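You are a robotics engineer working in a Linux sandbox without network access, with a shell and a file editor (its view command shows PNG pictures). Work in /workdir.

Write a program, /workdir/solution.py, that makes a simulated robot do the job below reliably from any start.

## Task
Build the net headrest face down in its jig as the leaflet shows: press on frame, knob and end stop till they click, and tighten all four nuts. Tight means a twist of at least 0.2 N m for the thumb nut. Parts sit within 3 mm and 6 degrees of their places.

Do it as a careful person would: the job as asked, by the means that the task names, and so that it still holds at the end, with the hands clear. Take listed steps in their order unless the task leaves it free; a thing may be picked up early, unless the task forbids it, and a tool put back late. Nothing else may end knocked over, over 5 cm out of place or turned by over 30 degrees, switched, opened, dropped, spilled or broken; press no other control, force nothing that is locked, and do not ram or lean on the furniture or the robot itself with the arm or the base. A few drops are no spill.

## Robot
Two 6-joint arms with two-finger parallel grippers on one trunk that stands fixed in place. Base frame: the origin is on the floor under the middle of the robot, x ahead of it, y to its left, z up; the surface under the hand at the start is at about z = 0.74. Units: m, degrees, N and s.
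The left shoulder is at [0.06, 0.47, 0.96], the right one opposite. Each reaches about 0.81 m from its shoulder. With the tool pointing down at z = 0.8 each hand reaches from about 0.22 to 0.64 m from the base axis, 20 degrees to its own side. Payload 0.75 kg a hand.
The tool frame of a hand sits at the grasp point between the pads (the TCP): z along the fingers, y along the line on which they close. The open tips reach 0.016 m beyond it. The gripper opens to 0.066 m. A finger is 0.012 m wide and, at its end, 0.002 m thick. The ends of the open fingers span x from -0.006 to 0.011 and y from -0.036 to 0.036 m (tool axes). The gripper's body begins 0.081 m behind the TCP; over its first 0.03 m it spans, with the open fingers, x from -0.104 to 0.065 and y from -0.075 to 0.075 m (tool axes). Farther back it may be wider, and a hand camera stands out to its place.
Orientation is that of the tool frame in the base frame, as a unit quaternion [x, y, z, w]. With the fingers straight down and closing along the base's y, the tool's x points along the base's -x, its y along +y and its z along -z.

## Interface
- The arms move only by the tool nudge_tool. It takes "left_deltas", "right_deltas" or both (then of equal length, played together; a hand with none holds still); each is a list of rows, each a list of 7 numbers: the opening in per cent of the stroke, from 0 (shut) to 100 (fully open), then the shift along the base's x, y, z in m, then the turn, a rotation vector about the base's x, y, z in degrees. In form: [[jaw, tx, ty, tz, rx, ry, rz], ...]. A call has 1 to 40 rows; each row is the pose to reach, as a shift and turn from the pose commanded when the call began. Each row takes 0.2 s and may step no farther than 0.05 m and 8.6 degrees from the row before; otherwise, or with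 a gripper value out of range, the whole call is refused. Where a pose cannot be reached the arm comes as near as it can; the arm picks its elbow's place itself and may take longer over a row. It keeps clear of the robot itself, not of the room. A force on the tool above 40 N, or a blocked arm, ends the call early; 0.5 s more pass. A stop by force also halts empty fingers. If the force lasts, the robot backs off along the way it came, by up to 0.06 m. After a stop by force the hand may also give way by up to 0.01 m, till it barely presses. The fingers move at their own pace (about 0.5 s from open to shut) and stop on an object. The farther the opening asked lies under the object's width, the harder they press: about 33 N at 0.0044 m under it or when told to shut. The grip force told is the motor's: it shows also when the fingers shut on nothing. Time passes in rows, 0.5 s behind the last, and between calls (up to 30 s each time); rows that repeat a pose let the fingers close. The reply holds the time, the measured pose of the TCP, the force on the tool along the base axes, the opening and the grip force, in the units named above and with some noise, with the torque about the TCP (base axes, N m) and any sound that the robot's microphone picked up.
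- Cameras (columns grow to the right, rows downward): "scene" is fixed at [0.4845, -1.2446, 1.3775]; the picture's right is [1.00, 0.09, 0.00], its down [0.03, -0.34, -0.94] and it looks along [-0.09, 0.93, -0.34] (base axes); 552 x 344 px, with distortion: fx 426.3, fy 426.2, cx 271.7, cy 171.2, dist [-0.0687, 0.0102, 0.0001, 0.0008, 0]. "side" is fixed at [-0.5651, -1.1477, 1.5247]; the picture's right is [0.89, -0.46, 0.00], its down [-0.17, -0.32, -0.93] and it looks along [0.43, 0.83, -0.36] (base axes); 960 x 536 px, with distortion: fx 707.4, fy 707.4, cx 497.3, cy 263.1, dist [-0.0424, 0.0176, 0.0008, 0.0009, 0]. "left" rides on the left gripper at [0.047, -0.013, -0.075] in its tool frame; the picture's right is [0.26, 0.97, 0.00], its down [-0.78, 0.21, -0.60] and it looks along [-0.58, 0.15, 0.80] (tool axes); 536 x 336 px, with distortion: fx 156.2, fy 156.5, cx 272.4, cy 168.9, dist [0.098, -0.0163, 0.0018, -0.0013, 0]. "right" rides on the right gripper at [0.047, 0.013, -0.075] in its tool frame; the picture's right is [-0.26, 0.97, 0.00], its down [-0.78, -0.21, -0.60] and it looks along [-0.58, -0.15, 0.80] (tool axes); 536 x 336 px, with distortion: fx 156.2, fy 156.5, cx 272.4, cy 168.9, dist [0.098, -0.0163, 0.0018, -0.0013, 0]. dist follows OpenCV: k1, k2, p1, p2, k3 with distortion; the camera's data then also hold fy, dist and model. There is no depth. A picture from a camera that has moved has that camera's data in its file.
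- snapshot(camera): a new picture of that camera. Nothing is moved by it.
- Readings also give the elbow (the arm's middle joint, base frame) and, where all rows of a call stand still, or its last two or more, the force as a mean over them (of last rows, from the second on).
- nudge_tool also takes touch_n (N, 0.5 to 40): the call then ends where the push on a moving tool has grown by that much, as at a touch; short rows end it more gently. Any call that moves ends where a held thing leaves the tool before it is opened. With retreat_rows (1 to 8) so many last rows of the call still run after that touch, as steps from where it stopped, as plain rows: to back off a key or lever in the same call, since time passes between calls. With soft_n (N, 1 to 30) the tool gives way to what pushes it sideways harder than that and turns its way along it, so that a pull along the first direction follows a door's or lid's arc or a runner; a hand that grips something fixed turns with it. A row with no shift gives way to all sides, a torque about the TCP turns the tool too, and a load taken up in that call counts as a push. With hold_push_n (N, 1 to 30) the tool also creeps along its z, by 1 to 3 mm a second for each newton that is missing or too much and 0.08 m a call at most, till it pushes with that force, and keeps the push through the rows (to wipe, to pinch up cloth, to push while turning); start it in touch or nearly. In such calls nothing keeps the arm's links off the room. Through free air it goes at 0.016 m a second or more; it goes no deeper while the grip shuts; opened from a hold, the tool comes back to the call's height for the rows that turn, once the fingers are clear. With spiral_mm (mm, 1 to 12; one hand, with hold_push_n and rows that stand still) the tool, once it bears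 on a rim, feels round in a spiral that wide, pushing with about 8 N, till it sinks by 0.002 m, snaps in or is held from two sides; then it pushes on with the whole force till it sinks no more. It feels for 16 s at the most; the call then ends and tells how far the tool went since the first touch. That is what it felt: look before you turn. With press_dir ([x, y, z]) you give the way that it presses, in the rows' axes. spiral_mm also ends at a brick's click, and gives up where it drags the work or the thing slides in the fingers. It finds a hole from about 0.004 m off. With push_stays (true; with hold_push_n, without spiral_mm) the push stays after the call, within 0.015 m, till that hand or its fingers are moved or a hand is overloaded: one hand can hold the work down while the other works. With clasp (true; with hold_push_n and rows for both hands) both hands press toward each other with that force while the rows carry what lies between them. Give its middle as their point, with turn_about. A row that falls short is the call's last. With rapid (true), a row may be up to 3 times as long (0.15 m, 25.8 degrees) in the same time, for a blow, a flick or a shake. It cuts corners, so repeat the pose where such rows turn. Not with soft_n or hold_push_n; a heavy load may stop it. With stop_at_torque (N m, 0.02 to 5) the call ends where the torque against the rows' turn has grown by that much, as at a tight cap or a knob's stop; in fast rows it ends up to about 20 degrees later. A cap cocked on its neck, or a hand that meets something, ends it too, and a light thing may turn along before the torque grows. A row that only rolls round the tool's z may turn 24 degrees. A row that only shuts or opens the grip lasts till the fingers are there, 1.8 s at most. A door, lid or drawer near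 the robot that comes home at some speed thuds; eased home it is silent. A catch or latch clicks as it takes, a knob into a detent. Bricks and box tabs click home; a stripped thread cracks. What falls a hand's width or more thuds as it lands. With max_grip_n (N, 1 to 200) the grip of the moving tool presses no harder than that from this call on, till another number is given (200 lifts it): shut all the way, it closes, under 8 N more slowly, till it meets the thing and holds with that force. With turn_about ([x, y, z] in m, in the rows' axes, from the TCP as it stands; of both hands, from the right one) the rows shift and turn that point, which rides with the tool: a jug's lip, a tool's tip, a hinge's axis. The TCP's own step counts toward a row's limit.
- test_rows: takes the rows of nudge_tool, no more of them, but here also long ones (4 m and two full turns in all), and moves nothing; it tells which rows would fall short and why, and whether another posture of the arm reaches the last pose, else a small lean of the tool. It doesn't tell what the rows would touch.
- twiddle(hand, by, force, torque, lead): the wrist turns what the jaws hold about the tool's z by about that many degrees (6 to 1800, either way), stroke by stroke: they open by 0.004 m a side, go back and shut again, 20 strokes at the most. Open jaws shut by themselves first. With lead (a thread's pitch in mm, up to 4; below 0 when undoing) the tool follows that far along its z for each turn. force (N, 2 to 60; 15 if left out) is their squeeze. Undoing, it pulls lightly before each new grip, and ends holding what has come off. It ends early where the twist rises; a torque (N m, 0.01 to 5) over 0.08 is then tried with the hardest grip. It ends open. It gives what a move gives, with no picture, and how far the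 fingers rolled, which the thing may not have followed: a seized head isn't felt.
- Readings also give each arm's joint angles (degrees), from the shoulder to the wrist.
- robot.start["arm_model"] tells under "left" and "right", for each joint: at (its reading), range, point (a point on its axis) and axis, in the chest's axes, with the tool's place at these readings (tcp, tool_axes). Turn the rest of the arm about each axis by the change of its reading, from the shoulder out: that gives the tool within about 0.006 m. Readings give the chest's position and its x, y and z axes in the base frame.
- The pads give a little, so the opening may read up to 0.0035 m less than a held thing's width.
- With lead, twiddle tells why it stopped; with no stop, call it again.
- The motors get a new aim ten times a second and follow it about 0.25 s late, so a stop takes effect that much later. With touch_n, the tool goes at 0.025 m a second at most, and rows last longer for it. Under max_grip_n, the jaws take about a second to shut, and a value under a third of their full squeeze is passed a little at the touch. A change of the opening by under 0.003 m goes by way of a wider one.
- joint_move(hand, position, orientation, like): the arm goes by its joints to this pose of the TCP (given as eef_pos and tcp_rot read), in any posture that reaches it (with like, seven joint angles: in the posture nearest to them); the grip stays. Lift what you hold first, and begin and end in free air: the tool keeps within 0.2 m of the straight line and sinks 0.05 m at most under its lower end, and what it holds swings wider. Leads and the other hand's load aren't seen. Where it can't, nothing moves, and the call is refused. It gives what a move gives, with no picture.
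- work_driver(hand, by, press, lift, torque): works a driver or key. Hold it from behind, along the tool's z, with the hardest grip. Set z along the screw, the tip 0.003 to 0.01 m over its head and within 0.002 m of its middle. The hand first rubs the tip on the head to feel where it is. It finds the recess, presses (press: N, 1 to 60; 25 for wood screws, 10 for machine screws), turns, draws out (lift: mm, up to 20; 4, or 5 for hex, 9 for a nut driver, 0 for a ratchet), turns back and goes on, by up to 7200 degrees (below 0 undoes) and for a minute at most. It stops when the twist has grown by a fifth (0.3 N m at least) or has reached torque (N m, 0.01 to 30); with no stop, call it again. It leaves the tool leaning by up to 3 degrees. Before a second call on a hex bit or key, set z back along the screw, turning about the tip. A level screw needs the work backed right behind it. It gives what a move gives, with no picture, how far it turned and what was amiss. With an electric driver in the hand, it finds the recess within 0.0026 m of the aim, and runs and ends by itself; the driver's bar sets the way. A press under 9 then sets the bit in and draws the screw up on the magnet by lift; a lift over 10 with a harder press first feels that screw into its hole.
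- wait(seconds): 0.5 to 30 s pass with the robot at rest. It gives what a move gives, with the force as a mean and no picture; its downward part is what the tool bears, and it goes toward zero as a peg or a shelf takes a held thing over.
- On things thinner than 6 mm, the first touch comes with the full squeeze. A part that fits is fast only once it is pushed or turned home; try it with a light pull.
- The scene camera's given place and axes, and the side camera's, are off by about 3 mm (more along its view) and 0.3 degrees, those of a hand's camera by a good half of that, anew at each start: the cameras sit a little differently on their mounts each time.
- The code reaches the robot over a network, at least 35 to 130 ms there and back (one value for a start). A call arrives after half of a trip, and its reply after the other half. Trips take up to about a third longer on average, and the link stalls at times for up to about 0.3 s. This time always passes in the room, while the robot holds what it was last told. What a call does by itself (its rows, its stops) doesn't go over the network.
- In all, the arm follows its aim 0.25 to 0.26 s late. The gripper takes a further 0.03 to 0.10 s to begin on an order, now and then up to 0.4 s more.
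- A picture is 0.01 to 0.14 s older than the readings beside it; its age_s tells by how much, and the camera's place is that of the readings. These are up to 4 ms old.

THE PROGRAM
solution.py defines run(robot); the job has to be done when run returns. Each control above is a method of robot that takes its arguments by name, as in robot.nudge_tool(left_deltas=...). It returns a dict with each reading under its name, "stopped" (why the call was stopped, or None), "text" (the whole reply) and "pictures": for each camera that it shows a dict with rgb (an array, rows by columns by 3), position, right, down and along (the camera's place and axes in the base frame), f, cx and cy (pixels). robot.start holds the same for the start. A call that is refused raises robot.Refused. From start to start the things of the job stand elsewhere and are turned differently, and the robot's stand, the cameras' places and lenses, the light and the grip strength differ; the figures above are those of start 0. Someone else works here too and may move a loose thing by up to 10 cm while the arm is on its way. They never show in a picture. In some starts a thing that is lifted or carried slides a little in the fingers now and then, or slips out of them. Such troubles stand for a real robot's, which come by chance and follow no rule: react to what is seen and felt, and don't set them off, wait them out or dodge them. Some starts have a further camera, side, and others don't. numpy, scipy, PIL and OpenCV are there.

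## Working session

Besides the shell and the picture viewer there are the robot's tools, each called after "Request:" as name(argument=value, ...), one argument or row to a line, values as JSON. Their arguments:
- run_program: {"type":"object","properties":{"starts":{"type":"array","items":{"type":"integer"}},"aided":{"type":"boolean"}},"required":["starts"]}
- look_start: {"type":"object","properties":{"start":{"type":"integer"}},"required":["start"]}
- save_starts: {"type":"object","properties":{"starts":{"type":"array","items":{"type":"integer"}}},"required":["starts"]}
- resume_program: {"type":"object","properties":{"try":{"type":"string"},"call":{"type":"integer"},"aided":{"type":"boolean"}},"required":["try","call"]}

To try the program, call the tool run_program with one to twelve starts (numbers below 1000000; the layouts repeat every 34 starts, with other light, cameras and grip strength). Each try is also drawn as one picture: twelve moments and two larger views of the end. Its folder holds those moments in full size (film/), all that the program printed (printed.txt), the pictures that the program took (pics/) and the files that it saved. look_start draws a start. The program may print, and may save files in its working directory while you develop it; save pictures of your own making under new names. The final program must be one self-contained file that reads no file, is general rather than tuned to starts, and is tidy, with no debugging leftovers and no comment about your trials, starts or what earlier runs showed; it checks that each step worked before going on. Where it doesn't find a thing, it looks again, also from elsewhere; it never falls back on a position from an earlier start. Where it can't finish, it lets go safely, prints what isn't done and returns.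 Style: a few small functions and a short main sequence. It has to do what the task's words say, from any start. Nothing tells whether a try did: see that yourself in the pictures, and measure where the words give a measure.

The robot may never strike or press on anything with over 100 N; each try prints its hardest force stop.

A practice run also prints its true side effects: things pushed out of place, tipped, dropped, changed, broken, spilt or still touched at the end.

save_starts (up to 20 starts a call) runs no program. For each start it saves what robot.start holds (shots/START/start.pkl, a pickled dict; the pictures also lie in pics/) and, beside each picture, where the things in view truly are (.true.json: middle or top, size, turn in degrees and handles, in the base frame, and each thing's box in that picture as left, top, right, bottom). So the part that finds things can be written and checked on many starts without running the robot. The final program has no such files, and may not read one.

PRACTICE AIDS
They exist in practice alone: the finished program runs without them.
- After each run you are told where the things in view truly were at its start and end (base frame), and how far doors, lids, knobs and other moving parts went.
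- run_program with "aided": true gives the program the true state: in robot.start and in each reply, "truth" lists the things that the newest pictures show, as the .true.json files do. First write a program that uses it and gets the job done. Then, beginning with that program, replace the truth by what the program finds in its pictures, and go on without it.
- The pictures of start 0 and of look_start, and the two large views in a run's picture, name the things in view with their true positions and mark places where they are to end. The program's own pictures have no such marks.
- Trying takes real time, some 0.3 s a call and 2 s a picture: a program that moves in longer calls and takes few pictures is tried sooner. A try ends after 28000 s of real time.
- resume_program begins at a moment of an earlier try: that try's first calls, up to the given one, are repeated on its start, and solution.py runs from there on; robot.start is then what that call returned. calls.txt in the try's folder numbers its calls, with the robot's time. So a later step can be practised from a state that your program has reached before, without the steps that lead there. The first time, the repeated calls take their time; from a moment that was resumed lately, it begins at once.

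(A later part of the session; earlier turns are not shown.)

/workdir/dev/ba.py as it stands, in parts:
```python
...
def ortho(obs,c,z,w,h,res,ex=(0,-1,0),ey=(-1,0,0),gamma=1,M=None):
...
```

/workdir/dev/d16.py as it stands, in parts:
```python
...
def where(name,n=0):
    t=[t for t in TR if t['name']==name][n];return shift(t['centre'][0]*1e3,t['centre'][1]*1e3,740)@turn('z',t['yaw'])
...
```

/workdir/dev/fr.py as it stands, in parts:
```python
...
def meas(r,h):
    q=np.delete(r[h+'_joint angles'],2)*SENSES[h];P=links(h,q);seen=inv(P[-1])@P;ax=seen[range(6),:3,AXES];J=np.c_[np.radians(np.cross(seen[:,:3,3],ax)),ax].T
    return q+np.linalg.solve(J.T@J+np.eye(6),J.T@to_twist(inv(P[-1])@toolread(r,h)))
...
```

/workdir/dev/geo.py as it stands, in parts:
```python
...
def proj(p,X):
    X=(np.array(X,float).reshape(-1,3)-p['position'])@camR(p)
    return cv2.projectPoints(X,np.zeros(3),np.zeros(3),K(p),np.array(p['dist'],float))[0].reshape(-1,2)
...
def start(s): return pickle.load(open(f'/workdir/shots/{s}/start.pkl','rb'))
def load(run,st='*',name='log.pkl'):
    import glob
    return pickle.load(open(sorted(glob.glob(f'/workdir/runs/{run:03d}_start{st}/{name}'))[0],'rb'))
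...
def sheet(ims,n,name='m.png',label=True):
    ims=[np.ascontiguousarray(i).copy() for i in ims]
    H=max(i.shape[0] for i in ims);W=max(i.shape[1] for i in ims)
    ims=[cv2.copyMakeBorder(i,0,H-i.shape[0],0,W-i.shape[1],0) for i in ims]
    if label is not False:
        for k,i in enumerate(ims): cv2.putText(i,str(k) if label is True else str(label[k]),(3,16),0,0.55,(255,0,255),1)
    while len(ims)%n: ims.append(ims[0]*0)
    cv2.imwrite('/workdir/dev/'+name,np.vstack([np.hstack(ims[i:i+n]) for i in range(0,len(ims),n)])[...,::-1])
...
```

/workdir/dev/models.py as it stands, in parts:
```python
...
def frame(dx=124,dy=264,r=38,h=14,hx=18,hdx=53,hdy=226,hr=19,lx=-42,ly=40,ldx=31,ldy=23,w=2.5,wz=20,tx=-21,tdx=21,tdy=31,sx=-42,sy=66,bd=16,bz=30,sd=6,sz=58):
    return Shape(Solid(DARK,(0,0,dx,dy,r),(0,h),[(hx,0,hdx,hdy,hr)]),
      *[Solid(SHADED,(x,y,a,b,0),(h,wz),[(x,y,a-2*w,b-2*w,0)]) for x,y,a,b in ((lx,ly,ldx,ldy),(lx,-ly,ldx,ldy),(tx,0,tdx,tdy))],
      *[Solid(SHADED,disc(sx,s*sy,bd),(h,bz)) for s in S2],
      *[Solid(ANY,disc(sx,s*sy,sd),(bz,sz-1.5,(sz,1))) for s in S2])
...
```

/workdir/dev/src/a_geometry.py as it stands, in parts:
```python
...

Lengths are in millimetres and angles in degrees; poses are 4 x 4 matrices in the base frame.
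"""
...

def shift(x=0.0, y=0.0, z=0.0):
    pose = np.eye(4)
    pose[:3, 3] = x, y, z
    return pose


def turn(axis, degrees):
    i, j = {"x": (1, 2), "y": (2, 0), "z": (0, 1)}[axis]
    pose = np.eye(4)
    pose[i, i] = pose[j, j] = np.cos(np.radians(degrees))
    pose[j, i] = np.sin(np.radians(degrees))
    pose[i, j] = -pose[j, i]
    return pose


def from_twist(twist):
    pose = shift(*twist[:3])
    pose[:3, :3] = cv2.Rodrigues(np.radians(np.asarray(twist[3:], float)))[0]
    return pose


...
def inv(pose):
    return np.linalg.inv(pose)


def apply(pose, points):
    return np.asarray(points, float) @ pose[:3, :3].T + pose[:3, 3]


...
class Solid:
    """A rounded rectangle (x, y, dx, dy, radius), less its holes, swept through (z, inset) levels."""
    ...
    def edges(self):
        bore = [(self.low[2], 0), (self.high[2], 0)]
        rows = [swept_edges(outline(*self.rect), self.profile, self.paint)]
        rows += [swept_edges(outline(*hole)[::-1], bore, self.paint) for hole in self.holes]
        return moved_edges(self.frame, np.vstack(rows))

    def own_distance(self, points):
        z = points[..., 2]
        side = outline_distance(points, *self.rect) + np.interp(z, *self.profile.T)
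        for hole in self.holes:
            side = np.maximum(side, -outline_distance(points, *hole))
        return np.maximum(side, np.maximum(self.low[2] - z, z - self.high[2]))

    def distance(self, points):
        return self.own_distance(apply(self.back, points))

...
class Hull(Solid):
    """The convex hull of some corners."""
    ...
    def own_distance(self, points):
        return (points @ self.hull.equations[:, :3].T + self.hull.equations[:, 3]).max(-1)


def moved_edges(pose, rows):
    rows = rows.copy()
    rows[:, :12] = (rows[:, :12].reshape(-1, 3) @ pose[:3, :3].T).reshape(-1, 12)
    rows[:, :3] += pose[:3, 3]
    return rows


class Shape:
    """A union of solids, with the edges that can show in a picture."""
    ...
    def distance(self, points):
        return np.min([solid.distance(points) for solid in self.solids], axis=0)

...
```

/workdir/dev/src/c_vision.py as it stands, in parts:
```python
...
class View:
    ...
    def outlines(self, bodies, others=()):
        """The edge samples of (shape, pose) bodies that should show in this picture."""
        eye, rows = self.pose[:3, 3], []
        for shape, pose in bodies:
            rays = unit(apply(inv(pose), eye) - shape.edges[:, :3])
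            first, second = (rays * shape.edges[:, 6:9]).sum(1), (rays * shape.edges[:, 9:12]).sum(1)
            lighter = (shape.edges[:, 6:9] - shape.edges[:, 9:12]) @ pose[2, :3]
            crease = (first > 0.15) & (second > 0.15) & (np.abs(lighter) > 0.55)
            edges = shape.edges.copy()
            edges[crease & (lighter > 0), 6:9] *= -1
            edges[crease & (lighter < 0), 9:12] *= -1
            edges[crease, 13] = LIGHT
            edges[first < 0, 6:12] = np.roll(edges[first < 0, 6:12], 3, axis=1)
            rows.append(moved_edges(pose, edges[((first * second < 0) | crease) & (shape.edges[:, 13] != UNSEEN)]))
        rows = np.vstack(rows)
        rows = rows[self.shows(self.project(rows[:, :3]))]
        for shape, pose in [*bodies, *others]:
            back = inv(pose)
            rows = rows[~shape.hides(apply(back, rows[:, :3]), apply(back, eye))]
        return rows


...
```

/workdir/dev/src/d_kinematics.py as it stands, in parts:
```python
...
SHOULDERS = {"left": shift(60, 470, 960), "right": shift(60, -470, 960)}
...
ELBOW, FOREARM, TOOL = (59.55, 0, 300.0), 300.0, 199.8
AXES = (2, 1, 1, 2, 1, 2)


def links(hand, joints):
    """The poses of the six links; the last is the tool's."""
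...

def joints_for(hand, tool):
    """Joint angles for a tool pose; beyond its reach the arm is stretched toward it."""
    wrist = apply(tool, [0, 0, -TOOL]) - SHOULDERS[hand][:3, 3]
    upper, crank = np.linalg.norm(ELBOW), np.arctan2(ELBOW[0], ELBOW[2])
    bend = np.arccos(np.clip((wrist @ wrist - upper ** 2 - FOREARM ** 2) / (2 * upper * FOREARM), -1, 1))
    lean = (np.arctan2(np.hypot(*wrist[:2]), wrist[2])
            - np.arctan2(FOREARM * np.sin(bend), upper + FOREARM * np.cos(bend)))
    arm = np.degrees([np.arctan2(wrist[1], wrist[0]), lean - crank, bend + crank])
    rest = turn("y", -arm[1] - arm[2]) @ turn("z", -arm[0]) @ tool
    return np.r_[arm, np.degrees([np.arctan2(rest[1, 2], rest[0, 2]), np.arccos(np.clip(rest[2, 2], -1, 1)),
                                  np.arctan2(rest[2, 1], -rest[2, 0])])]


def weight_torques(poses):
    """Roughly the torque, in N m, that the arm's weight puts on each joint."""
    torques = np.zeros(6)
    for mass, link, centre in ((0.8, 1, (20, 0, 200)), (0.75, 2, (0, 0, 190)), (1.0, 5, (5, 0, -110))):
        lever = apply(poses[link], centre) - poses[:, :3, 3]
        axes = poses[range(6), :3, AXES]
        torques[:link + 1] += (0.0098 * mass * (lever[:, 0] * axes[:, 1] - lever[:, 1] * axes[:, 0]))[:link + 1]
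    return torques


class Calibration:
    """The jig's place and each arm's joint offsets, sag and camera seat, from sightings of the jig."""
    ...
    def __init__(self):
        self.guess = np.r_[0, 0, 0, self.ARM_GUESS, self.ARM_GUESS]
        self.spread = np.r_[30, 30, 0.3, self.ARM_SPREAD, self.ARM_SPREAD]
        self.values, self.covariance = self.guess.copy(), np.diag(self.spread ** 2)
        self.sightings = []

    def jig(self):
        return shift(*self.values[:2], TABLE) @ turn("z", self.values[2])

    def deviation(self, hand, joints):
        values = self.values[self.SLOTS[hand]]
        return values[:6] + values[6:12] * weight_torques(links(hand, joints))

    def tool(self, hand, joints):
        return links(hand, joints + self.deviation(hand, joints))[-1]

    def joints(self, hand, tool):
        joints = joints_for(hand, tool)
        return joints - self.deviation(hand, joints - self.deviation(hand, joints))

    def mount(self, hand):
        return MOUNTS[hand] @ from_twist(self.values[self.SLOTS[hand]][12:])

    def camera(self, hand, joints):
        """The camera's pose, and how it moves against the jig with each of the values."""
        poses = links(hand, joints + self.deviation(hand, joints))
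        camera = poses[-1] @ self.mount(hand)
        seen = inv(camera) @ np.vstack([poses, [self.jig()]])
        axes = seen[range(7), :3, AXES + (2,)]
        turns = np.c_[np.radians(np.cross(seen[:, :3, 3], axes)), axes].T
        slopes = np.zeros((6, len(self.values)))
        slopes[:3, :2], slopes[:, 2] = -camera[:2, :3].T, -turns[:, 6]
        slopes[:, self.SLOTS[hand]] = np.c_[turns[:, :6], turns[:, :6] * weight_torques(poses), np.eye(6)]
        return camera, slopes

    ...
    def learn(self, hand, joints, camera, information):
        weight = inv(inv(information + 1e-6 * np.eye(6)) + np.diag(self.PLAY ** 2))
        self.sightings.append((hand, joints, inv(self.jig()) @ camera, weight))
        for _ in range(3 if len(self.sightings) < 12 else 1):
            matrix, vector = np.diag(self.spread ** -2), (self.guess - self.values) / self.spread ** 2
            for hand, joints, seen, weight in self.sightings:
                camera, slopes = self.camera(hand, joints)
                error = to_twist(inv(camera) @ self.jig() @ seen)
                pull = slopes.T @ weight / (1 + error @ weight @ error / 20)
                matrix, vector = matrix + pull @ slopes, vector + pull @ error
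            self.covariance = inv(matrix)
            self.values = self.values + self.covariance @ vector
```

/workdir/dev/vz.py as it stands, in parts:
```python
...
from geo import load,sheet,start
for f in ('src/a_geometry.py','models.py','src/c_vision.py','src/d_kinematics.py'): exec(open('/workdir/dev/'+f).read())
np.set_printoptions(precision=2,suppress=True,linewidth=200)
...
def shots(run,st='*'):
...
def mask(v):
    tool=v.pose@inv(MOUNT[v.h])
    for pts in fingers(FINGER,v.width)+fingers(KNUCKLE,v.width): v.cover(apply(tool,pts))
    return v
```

```bash
cd /workdir/dev
cat > fr3.py <<'E'
exec(open('fr.py').read().split('ims=[]')[0])
for st in (0,3):
  L=[l for l in load(11,st) if l['kind'] in('fr','wait')]
  for h in SENSES:
    c=np.array([np.delete(l['q'][h],2)*SENSES[h] for l in L]);m=np.array([meas(l['r'],h) for l in L]);tau=[]
    for l,q in zip(L,m):
        P=links(h,q);ax=P[range(6),:3,AXES];tau.append(np.cross(ax,P[-1,:3,3]-P[:,:3,3])@l['r'][h+'_ft_force']/1e3+ax@l['r'][h+'_wrist_torque'])
    tau=np.array(tau).reshape(3,42,6);lag=(c-m).reshape(3,42,6);t=tau-tau.mean(1,keepdims=True);g=lag-lag.mean(1,keepdims=True)
    print(st,h,'Nm/deg',-(t*t).sum((0,1))/(t*g).sum((0,1)),'corr',(t*g).mean((0,1))/t.std((0,1))/g.std((0,1)),'tau sd',t.std((0,1)),tau.mean(1)[:,1])
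E
python fr3.py
cat > t.py <<'E'
from ba import *
ims=[]
for st in (16,0,3):
    C=Calibration();C.values=pickle.load(open('cal.pkl','rb'))[st];V=shots(10,st)
    for v in V: v.pose=C.camera(v.h,v.q)[0];mask(v)
    ims.append(ortho([(v,C.jig()) for v in V],(-50,0),0,1200,760,2))
sheet(ims,3)
E
python t.py
```

```text
0 left Nm/deg [102.37   1.87   5.84   2.54 -77.41   1.34] corr [-0.02 -0.64 -0.76 -0.17  0.06 -0.15] tau sd [0.26 0.84 1.5  0.08 1.01 0.04] [0.05 0.4  0.52]
0 right Nm/deg [16.36  2.32  6.37  1.3  13.58 -5.7 ] corr [-0.12 -0.66 -0.74 -0.32 -0.27  0.03] tau sd [0.24 0.92 1.51 0.09 0.95 0.04] [0.19 0.03 0.44]
3 left Nm/deg [ 12.19   2.14   5.74 -89.93  64.69   0.9 ] corr [-0.19 -0.6  -0.76  0.   -0.07 -0.21] tau sd [0.28 0.89 1.49 0.09 0.99 0.04] [0.09 0.43 0.42]
3 right Nm/deg [16.74  2.61  5.72  2.26 19.11  0.43] corr [-0.11 -0.58 -0.76 -0.23 -0.24 -0.39] tau sd [0.25 0.85 1.47 0.09 0.92 0.04] [0.11 0.04 0.56]
```

View /workdir/dev/m.png

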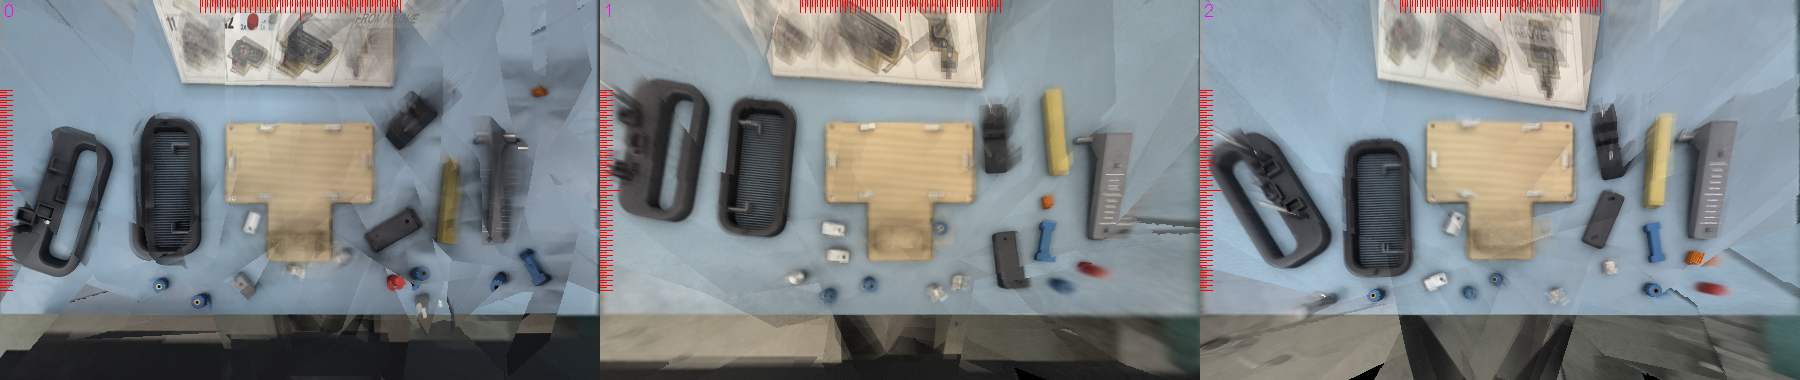

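```bash
cd /workdir/dev; cp src/d_kinematics.py old_kin.py; sed -i "s#'src/d_kinematics.py'#'old_kin.py'#" vz.py
python - <<'E'
s=open('src/a_geometry.py').read()
s=s.replace("""        return moved_edges(self.frame, np.vstack(rows))
""","""        rows = np.vstack(rows)
        return moved_edges(self.frame, rows[self.own_distance(rows[:, :3]) < 0.3])
""").replace("poses are 4 x 4 matrices in the base frame.","poses are 4 x 4 matrices in the jig's frame: origin on the table\nunder the middle of the net panel's place, x away from the robot, z up.")
open('src/a_geometry.py','w').write(s)
s=open('src/d_kinematics.py').read()
a=s.index("def joints_for");b=s.index("def weight_torques")
s=s[:a]+'''def joints_for(hand, tools):
    """Joint angles for tool poses in the base frame; beyond its reach the arm is stretched toward them."""
    x, y, z = np.moveaxis(tools[..., :3, 3] - TOOL * tools[..., :3, 2] - SHOULDERS[hand][:3, 3], -1, 0)
    upper, crank = np.linalg.norm(ELBOW), np.arctan2(ELBOW[0], ELBOW[2])
    bend = np.arccos(np.clip((x * x + y * y + z * z - upper ** 2 - FOREARM ** 2) / (2 * upper * FOREARM), -1, 1))
    lean = np.arctan2(np.hypot(x, y), z) - np.arctan2(FOREARM * np.sin(bend), upper + FOREARM * np.cos(bend))
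    arm = np.degrees([np.arctan2(y, x), lean - crank, bend + crank])
    rest = turn("y", -arm[1] - arm[2]) @ turn("z", -arm[0]) @ tools
    wrist = np.degrees([np.arctan2(rest[..., 1, 2], rest[..., 0, 2]), np.arccos(rest[..., 2, 2].clip(-1, 1)),
                        np.arctan2(rest[..., 2, 1], -rest[..., 2, 0])])
    return np.stack([*arm, *wrist], -1)


def joint_room(joints):
    """How far the joints are from the nearest end of their useful ranges."""
    return np.minimum(joints - LOWEST, HIGHEST - joints).min(-1)


'''+s[b:]
s=s.replace("AXES = (2, 1, 1, 2, 1, 2)\n","AXES = (2, 1, 1, 2, 1, 2)\nLOWEST, HIGHEST = np.array([-120, -60, 25, -140, 12, -172]), np.array([120, 68, 160, 140, 122, 172])\n")
s=s.replace("return links(hand, joints + self.deviation(hand, joints))[-1]","return inv(self.jig()) @ links(hand, joints + self.deviation(hand, joints))[-1]")
s=s.replace("""        joints = joints_for(hand, tool)
""","""        joints = joints_for(hand, self.jig() @ tool)
""")
s=s.replace("""    def mount(self""","""    def room(self, hand, tools):
        return joint_room(joints_for(hand, self.jig() @ tools) - self.values[self.SLOTS[hand]][:6])

    def mount(self""")
s=s.replace("        return camera, slopes","        return inv(self.jig()) @ camera, slopes").replace("(hand, joints, inv(self.jig()) @ camera, weight)","(hand, joints, camera, weight)").replace("inv(camera) @ self.jig() @ seen)","inv(camera) @ seen)").replace("np.r_[30, 30, 0.3,","np.r_[30, 30, 0.1,")
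open('src/d_kinematics.py','w').write(s)
s=open('src/a_geometry.py').read()
a=s.index("def shift");b=s.index("def from_twist")
s=s[:a]+'''def shift(x=0.0, y=0.0, z=0.0):
    pose = np.zeros(np.broadcast(x, y, z).shape + (4, 4)) + np.eye(4)
    pose[..., 0, 3], pose[..., 1, 3], pose[..., 2, 3] = x, y, z
    return pose


def turn(axis, degrees):
    i, j = {"x": (1, 2), "y": (2, 0), "z": (0, 1)}[axis]
    pose = np.zeros(np.shape(degrees) + (4, 4)) + np.eye(4)
    pose[..., i, i] = pose[..., j, j] = np.cos(np.radians(degrees))
    pose[..., j, i] = np.sin(np.radians(degrees))
    pose[..., i, j] = -pose[..., j, i]
    return pose


'''+s[b:]
s=s.replace("""    return np.asarray(points, float) @ pose[:3, :3].T + pose[:3, 3]""","""    origin = pose[:3, 3] if pose.ndim == 2 else pose[..., None, :3, 3]
    return np.asarray(points, float) @ np.swapaxes(pose[..., :3, :3], -1, -2) + origin""")
open('src/a_geometry.py','w').write(s)
E
cat > src/b_parts.py <<'E'
# ---------------------------------------------------------------- the kit

# How a solid's side and top differ from what lies behind them in a picture.
WOOD, DARK, LIGHT, BLUE, RED, SHADED, WHITE, GREY, ANY, UNSEEN = range(10)
WARMER, BLUER, REDDER = (1, 0, -1), (-1, 0, 1), (1, -0.5, -0.5)
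LIGHTER, DARKER, EITHER = (0.33,) * 3, (-0.33,) * 3, (0, 0, 0)
TINTS = np.array([(WARMER, WARMER), (DARKER, DARKER), (LIGHTER, LIGHTER), (BLUER, BLUER), (REDDER, REDDER),
                  (DARKER, LIGHTER), (EITHER, LIGHTER), (DARKER, EITHER), (EITHER, EITHER), (EITHER, EITHER)])

BOTH = (-1, 1)
ACROSS = turn("x", 90)
HALF_TURN, ROUND = (0, 180), tuple(range(0, 360, 20))


def disc(x, y, diameter):
    return x, y, diameter, diameter, diameter / 2


def mark(paint, rect, z):
    return Solid(paint, rect, (z - 0.05,))


def stud(x, y, foot, top):
    return Solid(ANY, disc(x, y, 5.6), (foot, top - 1.5, (top, 1)))


class Kind:
    """A kind of part, as it stands in the headrest, with its origin in the middle of its underside.

    grips are (x, y, height of the fingertips, direction of closing, width, cost);
    twins are the turns that leave the part looking the same; rest is how it lies on the table.
    """

    def __init__(self, name, solids, grips, twins=(0,), count=1, rest=np.eye(4)):
        self.name, self.shape, self.grips = name, Shape(*solids), np.array(grips, float)
        self.twins, self.count, self.rest = twins, count, rest


JIG = Shape(Solid(WOOD, (0, 0, 155.2, 295.3, 8), (0, 9)),
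            Solid(WOOD, (-124.75, 0, 129.5, 129.3, 8), (0, 9)),
            Solid(GREY, (-149.8, 0, 39.6, 103.7, 3), (9, 55.5)),
            *[Solid(WHITE, (65.9 * i, 70 * j, 9.1, 29.1, 3), (9, 16.1, (17.8, 1.3))) for i in BOTH for j in BOTH],
            *[Solid(WHITE, (0, 135.9 * j, 29.1, 9.1, 3), (9, 16.1, (17.8, 1.3))) for j in BOTH],
            *[Solid(ANY, disc(-149.8, 38 * j, 7.7), (55.5, 61.4, (64.4, 1.5))) for j in BOTH])

PANEL = Kind("net panel",
             [Solid(DARK, (0, 0, 120, 260, 35.5), (0, 16), [(0, 0, 89.4, 229.3, 22.5)]),
              Solid(UNSEEN, (0, 0, 100, 240, 26), (-0.5, 3)),
              *[Solid(SHADED, disc(0, 122.2 * j, 6.5), (16, 21.3, (23.3, 1))) for j in BOTH],
              *[Solid(LIGHT, (-27.1, 83.5 * j, 35.6, 3.5, 0), (11, 13)) for j in BOTH],
              *[Solid(LIGHT, (-11.05, 75.4 * j, 3.5, 16.2, 0), (11, 13)) for j in BOTH]],
             [(52.4 * i, y, 5, 90, 15.3, abs(y) / 12) for i in BOTH for y in (-40, -20, 0, 20, 40)]
             + [(x, 122.3 * j, 10.5, 0, 15.3, 12) for j in BOTH for x in (-12, 12)])
CUSHION = Kind("cushion", [Solid(WOOD, (0, 0, 28, 160, 4.2), (0, 18.1, (22, 3.9)))],
               [(0, y, 9, 90, 28, abs(y) / 30) for y in (-50, -25, 0, 25, 50)], HALF_TURN)
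FRAME = Kind("frame",
             [Solid(DARK, (0, 0, 123.2, 263.5, 38), (0, 14.3), [(18, 0, 52.3, 225, 18.4)]),
              *[Solid(SHADED, (x, y, dx + 5, dy + 5, 0), (14.3, 22.4), [(x, y, dx, dy, 0)])
                for x, y, dx, dy in ((-42.1, 40.2, 25.2, 17.2), (-42.1, -40.2, 25.2, 17.2), (-21.3, 0, 15.2, 25.2))],
              *[Solid(SHADED, disc(-42.1, 64.3 * j, 17.4), (14.3, 31.7)) for j in BOTH],
              *[stud(-42.1, 64.3 * j, 31.7, 58) for j in BOTH]],
             [(-34.9, y, 3, 90, 53.5, abs(y) / 12) for y in (-50, -25, 0, 25, 50)]
             + [(-21.3, 0, 15.8, 0, 30.2, 5)])
TILT_PAWL = Kind("tilt pawl", [Solid(RED, (0, 0, 14, 24, 1.8), (0, 13))],
                 [(0, 0, 6, 0, 24, 0), (0, 0, 6, 90, 14, 0.3)], HALF_TURN)
LINER = Kind("liner", [Solid(WHITE, (0, 7.8, 24, 15.6, 0), (-7.9, 7.9), [disc(0, 16, 12)], ACROSS)],
             [(0, 0, 7.5, 90, 24, 0), (0, 0, 5.5, 0, 16, 1)], HALF_TURN, 2)
SADDLE = Kind("saddle",
              [Solid(DARK, (0, 0, 43.8, 108, 6), (0, 8)),
               *[Solid(DARK, (0, y * j, 43.8, 24, radius), (8, top)) for j in BOTH
                 for y, radius, top in ((42, 6, 36), (34.6, 0, 36), (20.3, 0, 20))],
               *[stud(0, 40 * j, 36, 61) for j in BOTH]],
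              [(0, y * j, z, 90, 44, cost) for j in BOTH for y, z, cost in ((15, 9, 0), (31, 22, 0.7))], HALF_TURN)
LIFT_PAWL = Kind("lift pawl",
                 [Solid(BLUE, (0, 0, 60, 15.9, 0), (0, 11.3)),
                  *[Solid(BLUE, (30.55 * i, 0, 13.9, 25.8, 2.8), (0, 11.3)) for i in BOTH]],
                 [(0, 0, 5, 0, 16, 1)] + [(31 * i, 0, 2.5, 0, 26, 0) for i in BOTH], HALF_TURN)
POST = Kind("post",
            [Solid(ANY, (-95.5, 0, 195, 44, 5), (30, 44.2, (46, 1.8))),
             Solid(ANY, disc(0, 12, 11.6), (-50, 50), frame=ACROSS),
             Solid(DARK, disc(0, 12, 24), (-22, 22), frame=ACROSS),
             Hull(ANY, [(x, 22 * j, z) for j in BOTH for x, z in ((2, 44), (8, 12), (-10, 13), (-35, 30), (-35, 44))]),
             *[Solid(SHADED, disc(x, 0, 8), (46, 52, (54, 1))) for x in (-50, -178)],
             *[mark(LIGHT, (x, 0, 1.8, 32, 0), 46) for x in (-65, -115, -165)]],
            [(x, 0, 33, 0, 44, abs(x + 72) / 12) for x in (-72, -55)], rest=shift(z=12) @ turn("y", -8.9) @ shift(z=-12))
CLAMP = Kind("clamp", [Solid(ANY, (0, 0, 26, 45, 5), (0, 11, (13, 2))), mark(DARK, disc(0, 12, 6.8), 13)],
             [(0, 0, 3.5, 90, 26, 0), (0, 0, 3.5, 0, 45, 1)], count=2)
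COVER = Kind("cover",
             [Solid(DARK, (0, 0, 44.2, 108, 6), (0, 9.2, (11.9, 2.7))),
              *[mark(DARK, disc(0, 40 * j, 7), 11.9) for j in BOTH]],
             [(0, y, 2.5, 90, 44, abs(y) / 25) for y in (-25, 0, 25)], HALF_TURN)
NUT = Kind("thumb nut",
           [Solid(BLUE, disc(0, 0, 25.1), ((0, 2), 3, 12.5, (14, 1.5))), mark(WOOD, disc(0, 0, 9.8), 14)],
           [(0, 0, 3.5, 0, 26, 0)], ROUND, 4)
END_STOP = Kind("end stop", [Solid(RED, disc(0, 0, 22), (0, 12.3, (13.8, 1.5)))], [(0, 0, 3.5, 0, 22, 0)], ROUND)
KNOB = Kind("knob", [Solid(ANY, disc(0, 0, 19.5), (0, 20)), Solid(ANY, disc(0, 0, 27.5), (20, 25.8, (28, 2.2)))],
            [(0, 0, 17, 0, 28, 0)], ROUND)
KINDS = (PANEL, FRAME, POST, SADDLE, COVER, CUSHION, LIFT_PAWL, TILT_PAWL, END_STOP, NUT, CLAMP, KNOB, LINER)

# Room to keep out of: round the leaflet (jig frame) and the robot's own stand (base frame).
LEAFLET = Shape(Hull(UNSEEN, [(x + back, y, z) for x, y in ((105, -225), (125, 0), (105, 225))
                              for back, z in ((0, 0), (80, 250), (250, 0), (250, 250))]))
STAND = Shape(Solid(UNSEEN, (0, 0, 350, 1500, 0), (700, 895)))

# One finger and its knuckle in the tool's frame, with y counted from the fingertip's inner face.
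FINGER = np.array([(8.9, 0, 16), (0, 0, 16), (9, 1.2, 16), (0, 1.2, 16),
                   (21, 4, -40), (20.7, 24.5, -40), (-19, 4.5, -45), (-19, 25, -45)])
KNUCKLE = np.array([(x, y, z) for y in (5, 33) for x, z in
                    ((22, -39), (28.5, -48), (29.5, -54), (20, -66), (-19, -45), (-19, -85), (10, -85))])
PAD = (4.3, 0, 12.0)


def gripper_balls(opening):
    """Balls (x, y, z, radius) that fill the fingers and the hand."""
    balls = [(x, y, -96, 15) for x in (-8, 10) for y in range(-60, 61, 20)]
    balls += [(54, 12, -84, 13), (54, -12, -84, 13), (35, 0, -94, 13), (-82, 0, -112, 27), (-50, 0, -120, 25),
              (0, 0, -125, 32), (0, 0, -160, 30), (0, 0, -200, 35)]
    for back in (0.8, 4, 8, 13, 19, 26, 35, 45, 56, 70, 86):
        inner, outer = min(0.08 * back, 5), min(1.5 + 0.45 * back, 33)
        radius = (outer - inner) / 2
        low, high = max(-0.5 - 0.31 * back, -19) + radius, min(9 + 0.24 * back, 29) - radius
        balls += [(x, j * (opening / 2 + inner + radius), 16 - back, radius)
                  for x in np.linspace(low, high, 3) for j in BOTH]
    return np.array(balls, float)


E
cat > src/f_plan.py <<'E'
# ---------------------------------------------------------------- planning

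TILTS = np.arange(-56, 65, 8.0)


def clearance(poses, balls, bodies, enough=10.0):
    """For each pose of the balls, their least distance from the bodies and the table, up to enough."""
    centres = apply(poses, balls[:, :3])
    radii = np.broadcast_to(balls[:, 3], centres.shape[:-1])
    gaps = np.minimum(centres[..., 2] - radii, enough)
    corners = list(itertools.product(*zip(centres.reshape(-1, 3).min(0), centres.reshape(-1, 3).max(0))))
    for shape, pose in bodies:
        box, margin = apply(inv(pose), corners), radii.max() + enough
        if (box.min(0) < shape.high + margin).all() and (box.max(0) > shape.low - margin).all():
            local = apply(inv(pose), centres)
            near = np.maximum(shape.low - local, local - shape.high).max(-1) - radii < gaps
            gaps[near] = np.minimum(gaps[near], shape.distance(local[near]) - radii[near])
    return gaps.min(-1)


def padded_gripper(opening):
    """The gripper's balls, with more room to spare the farther they are from the fingertips."""
    balls = gripper_balls(opening)
    balls[:, 3] += (16 - balls[:, 2]).clip(0, 100) * 0.05
    return balls


def grip_pose(x, y, z, yaw, tilt):
    """The tool's pose on a part, with the lower corner of its fingertips at the height z."""
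    lean = turn("z", yaw) @ turn("y", 180 - tilt) @ inv(shift(*PAD))
    return shift(x, y, z - apply(lean, FINGER[:2])[..., 2].min(-1)) @ lean


def pose_costs(cell, hand, tools, opening, bodies, lifts):
    """What it costs to come down to each tool pose: infinite where it is out of reach or blocked."""
    room = cell.calibration.room(hand, shift(z=np.array([-3, lifts[-1]])) @ tools[..., None, :, :]).min(-1)
    costs = np.where(room > 0, (1 - room / 15).clip(0) ** 2, np.inf)
    if (room > 0).any():
        gap = clearance(shift(z=np.array(lifts)) @ tools[room > 0][:, None], padded_gripper(opening), bodies, 4).min(-1)
        costs[room > 0] += np.where(gap > 0, (1 - gap / 4) ** 2, np.inf)
    return costs


class Plan:
    """A way for one hand to take a part from one pose to another."""

    def __init__(self, cost, hand=None, grip=None, width=None, opening=None, start=None, goal=None):
        self.cost, self.hand, self.grip, self.width, self.opening = cost, hand, grip, width, opening
        self.start, self.goal = start, goal


def plan_carry(cell, part, start, goal, sunk=0.0, hands=SHOULDERS):
    """The best grip for carrying a part from start to goal, where it is let go sunk above its place."""
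    kind, best = part.kind, Plan(np.inf)
    others, twins = cell.obstacles(part), turn("z", np.array(kind.twins))
    starts, goals = start @ twins, goal @ twins
    for hand, (x, y, z, yaw, width, cost), flip in itertools.product(hands, kind.grips, HALF_TURN[:3 - len(twins[:2])]):
        grips = grip_pose(x, y, z, yaw + flip, TILTS)
        costs = cost + ((TILTS + 8) / 30) ** 2 + (TILTS.clip(16) / 16 - 1) ** 2 / 2
        put = pose_costs(cell, hand, goals[:, None] @ grips, width + 6, others, (sunk, sunk + 12, 35))
        own = clearance(shift(z=100) @ grips, padded_gripper(width + 14), [(kind.shape, shift(z=100))])
        costs = np.where(own > 0, costs + put.min(0), np.inf)
        for spare, extra in ((20, 0), (11, 0.7)):
            if costs.min() + extra < best.cost:
                opening = min(width + spare, 66)
                take = pose_costs(cell, hand, starts[:, None] @ grips, opening, others, (0, 12, 30))
                totals = costs + extra + take.min(0)
                k = totals.argmin()
                if totals[k] < best.cost:
                    best = Plan(totals[k], hand, grips[k], width, opening,
                                starts[take[:, k].argmin()], goals[put[:, k].argmin()])
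    return best


E
cat > lib.py <<'E'
import pickle,json,glob,time,sys
from geo import load,sheet,start
for f in sorted(glob.glob('/workdir/dev/src/*.py')): exec(compile(open(f).read(),f,'exec'))
np.set_printoptions(precision=2,suppress=True,linewidth=200)
exec(open('/workdir/dev/truth.py').read())
def truths(s):
    out=[]
    for f in glob.glob(f'/workdir/shots/{s}/pics/*.true.json'):
        t=json.load(open(f));t=t if isinstance(t,list) else next(v for v in t.values() if isinstance(v,list))
        out+=[x for x in t if x['centre'] not in [o['centre'] for o in out]]
    return out
E
cat > truth.py <<'E'
NAMES={'net panel':PANEL,'neck cushion':CUSHION,'tilt pawl':TILT_PAWL,'collar saddle':SADDLE,'lift pawl':LIFT_PAWL,'headrest post':POST,'collar cover':COVER,'pivot liner':LINER,'pivot clamp':CLAMP,'headrest frame':FRAME,'coat knob':KNOB,'end stop':END_STOP,'thumb nut':NUT}
def true_pose(t):
    k=NAMES[t['name']];return shift(t['centre'][0]*1e3,t['centre'][1]*1e3,740)@turn('z',t['yaw']+90)@shift(90*(k is POST))@k.rest
E
cat > t.py <<'E'
from lib import *
class Part:
    def __init__(s,k,p): s.kind=k;s.pose=p
class Cell:
    def obstacles(s,part): return [(JIG,np.eye(4)),(LEAFLET,np.eye(4)),(STAND,inv(s.calibration.jig()))]+[(p.kind.shape,p.pose) for p in s.parts if p is not part]
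SE=[(PANEL,0,0,9,0,0),(CUSHION,-28.7,0,12,0,5),(FRAME,0,0,25,0,0),(TILT_PAWL,-21.3,0,39.3,0,3),(LINER,-42.1,40.2,39.3,0,3.5),(LINER,-42.1,-40.2,39.3,0,3.5),(SADDLE,-150,0,55.5,0,0),(LIFT_PAWL,-150,0,63.5,0,0),(POST,-42,0,45.5,0,0),(CLAMP,-42.1,52.3,56.7,0,0),(CLAMP,-42.1,-52.3,56.7,180,0),(COVER,-150,0,91.5,0,0),(NUT,-42,64,70,0,0),(NUT,-42,-64,70,0,0),(END_STOP,-220,0,91.5,0,0),(KNOB,-92,0,91.5,0,0)]
print('   ',' '.join(f'{s[0].name[:7]:7}' for s in SE))
for s in (6,11,16,24,26,33,12,4,5,19,9,18,0,1,15,25,28,8,10,13,14,17,20,21,22,23,29,30,32,27,2,3,7,31):
    T=truths(s);c=Cell();c.calibration=Calibration();c.calibration.values[:2]=np.array([t for t in T if t['name']=='headrest post'][0]['centre'][:2])*1e3+[45,400]
    c.parts=[Part(NAMES[t['name']],inv(c.calibration.jig())@true_pose(t)) for t in T];todo=list(c.parts);o=[];t0=time.time()
    for k,x,y,z,a,sunk in SE:
        g=shift(x,y,z)@turn('z',a);P=[(plan_carry(c,p,p.pose,g,sunk),p) for p in todo if p.kind is k]
        if not P: o.append('?      ');continue
        pl,p=min(P,key=lambda a:a[0].cost);p.pose=g;todo.remove(p)
        o.append('XXXXXXX' if pl.hand is None else f"{pl.hand[0]}{np.degrees(np.arcsin(-pl.grip[2,0])):+03.0f}/{pl.cost:<2.0f}")
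    print(f'{s:3}',*o,'%.0f'%(time.time()-t0))
E
python t.py
```

```text
    net pan cushion frame   tilt pa liner   liner   saddle  lift pa post    clamp   clamp   cover   thumb n thumb n end sto knob   
  6 l-08/0  r-24/2  l-08/0  r-32/2  l+00/0  r-16/0  r-08/0  XXXXXXX r-24/3  XXXXXXX XXXXXXX r-08/0  l-16/1  r-24/0  r-08/0  l-08/0  3
 11 l-08/0  r-32/2  l+00/0  r+32/4  r-40/2  r-16/0  r-08/0  r+16/2  r-24/3  l-08/0  XXXXXXX r-08/0  l-08/0  r-16/0  r-08/0  XXXXXXX 3
 16 l-08/0  r-32/2  l-08/0  r-32/2  l+08/0  r-24/0  r-08/1  XXXXXXX r-24/3  l-08/0  XXXXXXX r-08/0  l-08/0  r-16/0  r-08/0  l+00/0  2
 24 l-08/0  r-40/2  l+00/0  r-32/2  l+08/1  r-16/0  r-08/0  r+16/2  r-24/3  XXXXXXX XXXXXXX r-08/0  l-08/0  r-16/0  r-08/0  l-08/0  3
 26 l-08/0  r-16/1  l-08/0  l-16/1  l-08/0  r-08/0  r-08/0  r+16/1  r+00/0  l-08/0  XXXXXXX r-08/0  l-08/0  r-08/0  XXXXXXX l-08/0  4
 33 l-08/0  r-16/1  l+00/0  r-24/1  XXXXXXX ?       r-08/0  r+16/1  r+00/0  l-08/0  r+08/0  r-08/0  l-16/0  l-16/0  r-08/0  l-08/0  3
 12 l-08/1  r+40/7  l-08/0  XXXXXXX l-08/0  r-32/1  r-16/0  r-16/1  XXXXXXX l-08/0  l-08/1  r-16/0  l-24/1  r-24/0  r-08/0  l-16/0  2
  4 l-08/0  XXXXXXX l-16/0  XXXXXXX l-24/0  XXXXXXX r-32/2  XXXXXXX XXXXXXX l-08/0  l+16/1  r-40/2  l-08/0  l-32/1  r-24/0  l-08/0  1
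  5 l-16/0  r-32/2  l-16/0  r-32/2  l-08/0  r-16/0  r-24/0  r-24/1  r-08/1  l-08/0  XXXXXXX r-08/0  l-08/0  r-08/0  r-08/0  l-08/0  2
 19 l-16/0  r-24/2  l-16/0  r-32/2  l-08/0  r-16/0  r-08/0  r-16/0  r-08/1  l+00/0  XXXXXXX r-08/0  l-08/0  r-08/0  r-08/0  l-08/0  2
  9 l-16/0  XXXXXXX l-16/1  XXXXXXX l-08/0  XXXXXXX r-32/1  r-32/1  XXXXXXX XXXXXXX XXXXXXX r-24/1  l-16/0  l-24/0  r-16/0  l-08/0  1
 18 l-08/1  XXXXXXX l-24/1  XXXXXXX XXXXXXX r+56/10 XXXXXXX r-32/1  XXXXXXX l+00/0  XXXXXXX r-24/1  l-08/0  r-24/1  r-16/0  l-08/0  1
  0 l-24/1  r-24/1  l-24/2  r-24/1  l-16/0  r-08/0  r-08/0  r-16/0  r+00/0  l-16/0  XXXXXXX r-08/0  l-08/0  r-24/0  r-08/0  l-16/0  2
  1 l-24/2  r-24/1  l-32/1  r-24/1  l-24/1  XXXXXXX r-08/0  r-16/0  r+00/0  XXXXXXX r-08/0  r-08/0  l-08/0  r+24/2  r-08/0  l-16/0  2
 15 l-24/2  r-24/1  l-32/1  r-24/1  r-24/1  r-08/0  r-08/0  r-16/0  r+00/0  XXXXXXX XXXXXXX r-08/0  l-24/0  r-08/0  r-16/0  l-16/0  2
 25 l-24/1  r-16/1  l-24/2  r-24/1  r-24/1  r-08/0  r+16/1  r-16/0  r+00/0  l-16/0  XXXXXXX r-08/0  l-08/0  r-08/0  r-08/0  l-16/0  2
 28 l-24/1  r+16/2  l-24/1  r-24/3  r-24/1  XXXXXXX r+00/0  r-16/0  r+00/0  l-16/0  XXXXXXX r-08/0  l-16/0  r-08/0  r-08/0  l-16/0  2
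  8 l-24/1  XXXXXXX l-32/2  XXXXXXX l-24/0  r-32/3  r-16/0  r-16/0  XXXXXXX l-16/0  r-24/1  r-16/0  l-08/0  r-16/0  r-08/0  l-16/0  1
 10 l-24/1  r+40/7  l-16/5  l+32/4  l-24/1  r-32/1  r-16/0  r-16/1  XXXXXXX l-16/0  XXXXXXX r-16/0  l-24/1  r-16/0  r-08/0  l-16/0  1
 13 l-24/1  r-40/5  l-32/1  l-32/3  l-24/0  r-32/2  r-24/0  r-16/0  XXXXXXX l-16/0  XXXXXXX r-16/0  l-08/0  r-16/0  r-08/0  l-16/0  2
 14 l-24/1  r-32/4  l-32/2  XXXXXXX l-24/0  l-40/2  r-24/1  r-16/0  XXXXXXX l-16/0  XXXXXXX r-16/0  l-16/0  r-16/0  r-08/0  l-16/0  2
 17 l-24/1  r-40/4  l-32/2  XXXXXXX XXXXXXX r-32/1  r-32/2  r-16/0  XXXXXXX l-16/0  XXXXXXX r-16/0  l-08/0  r-16/0  r-08/0  l-16/0  2
 20 l-24/1  r-40/4  l+32/8  l-32/2  l-16/1  r-32/1  r-32/2  r-16/0  XXXXXXX XXXXXXX XXXXXXX r-16/0  l-08/0  r-16/0  l-08/0  l-16/0  2
 21 l-24/1  r-32/4  l-32/2  XXXXXXX XXXXXXX r-32/1  r-24/2  r-16/0  XXXXXXX l-16/0  XXXXXXX r-08/1  l-16/0  r-16/0  r-08/0  l-16/0  2
 22 l-24/1  r-32/4  l+32/9  l-40/2  l-24/0  r-32/1  r-16/0  r-16/0  XXXXXXX l-16/0  XXXXXXX r-16/0  l-08/0  r-24/0  r-08/0  l-16/0  2
 23 l-24/1  r-32/4  l+16/6  l-32/2  XXXXXXX r-32/1  r-24/0  r-16/0  XXXXXXX l-16/0  XXXXXXX r-16/0  l-08/0  r-16/0  r-08/0  l-16/0  2
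 29 l-24/1  r+40/7  l-32/2  XXXXXXX l-24/0  r-32/1  r-16/0  r-16/0  XXXXXXX l+16/1  r-24/1  r-16/0  l-08/0  r-16/0  r-08/0  l-24/0  2
 30 l-24/1  r-32/4  l-40/5  XXXXXXX l-24/0  r-32/1  r-24/1  r-16/0  XXXXXXX XXXXXXX XXXXXXX r-16/0  XXXXXXX r-16/0  r-08/0  l-16/0  1
 32 l-24/1  XXXXXXX l+16/6  XXXXXXX XXXXXXX r-32/1  r-16/0  l+16/1  XXXXXXX l-16/0  XXXXXXX r-16/0  l-08/0  r-16/0  r-08/0  l-16/0  2
 27 l-32/14 r-24/2  XXXXXXX r-16/1  r-24/1  r+24/2  r-08/0  r-16/0  r+00/0  XXXXXXX XXXXXXX r-08/0  l-24/1  XXXXXXX r-08/0  l-32/1  2
  2 l-40/15 XXXXXXX XXXXXXX XXXXXXX XXXXXXX r-40/4  r-24/0  r-16/0  r+24/4  XXXXXXX XXXXXXX r-16/0  XXXXXXX r-24/1  r-08/0  l-32/1  1
  3 l-32/13 XXXXXXX XXXXXXX XXXXXXX XXXXXXX r-40/2  r-24/0  r-16/0  r+24/4  XXXXXXX XXXXXXX r-16/0  l-32/1  r-40/1  r-08/0  l-32/1  1
  7 l-32/14 XXXXXXX XXXXXXX XXXXXXX XXXXXXX r-40/2  r-24/0  r-16/0  r+24/4  XXXXXXX XXXXXXX r-16/0  l-32/1  r-24/0  r-08/0  r-24/0  1
 31 r-24/13 r+24/2  XXXXXXX r-08/1  r-08/0  r+00/0  r-08/0  r-16/0  r-08/0  r+00/0  r-08/0  r-08/0  r-08/0  r+32/3  r-08/0  r-08/0  2
```

```bash
cd /workdir/dev; cat > t2.py <<'E'
from geo import *
p=start(0)['pictures']['side'];q=start(0)['pictures']['scene']
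im=[cv2.resize(x['rgb'],None,fx=s,fy=s,interpolation=cv2.INTER_CUBIC) for x,s in ((p,1.6),(q,2.8))]
im=[(255*(i/255)**.6).astype('u1') for i in im]
for i,c,s in zip(im,(p,q),(1.6,2.8)):
    for x in (0.17,):
        for z in (0.89,0.74):
            for u in proj(c,[[x,y,z] for y in np.arange(-.7,.71,.05)]): cv2.circle(i,tuple((u*s).astype(int).tolist()),2,(255,0,0),-1)
sheet([im[0][250:,400:1400],im[1][250:860,200:1100]],2)
E
python t2.py
```

```text
(no output)
```

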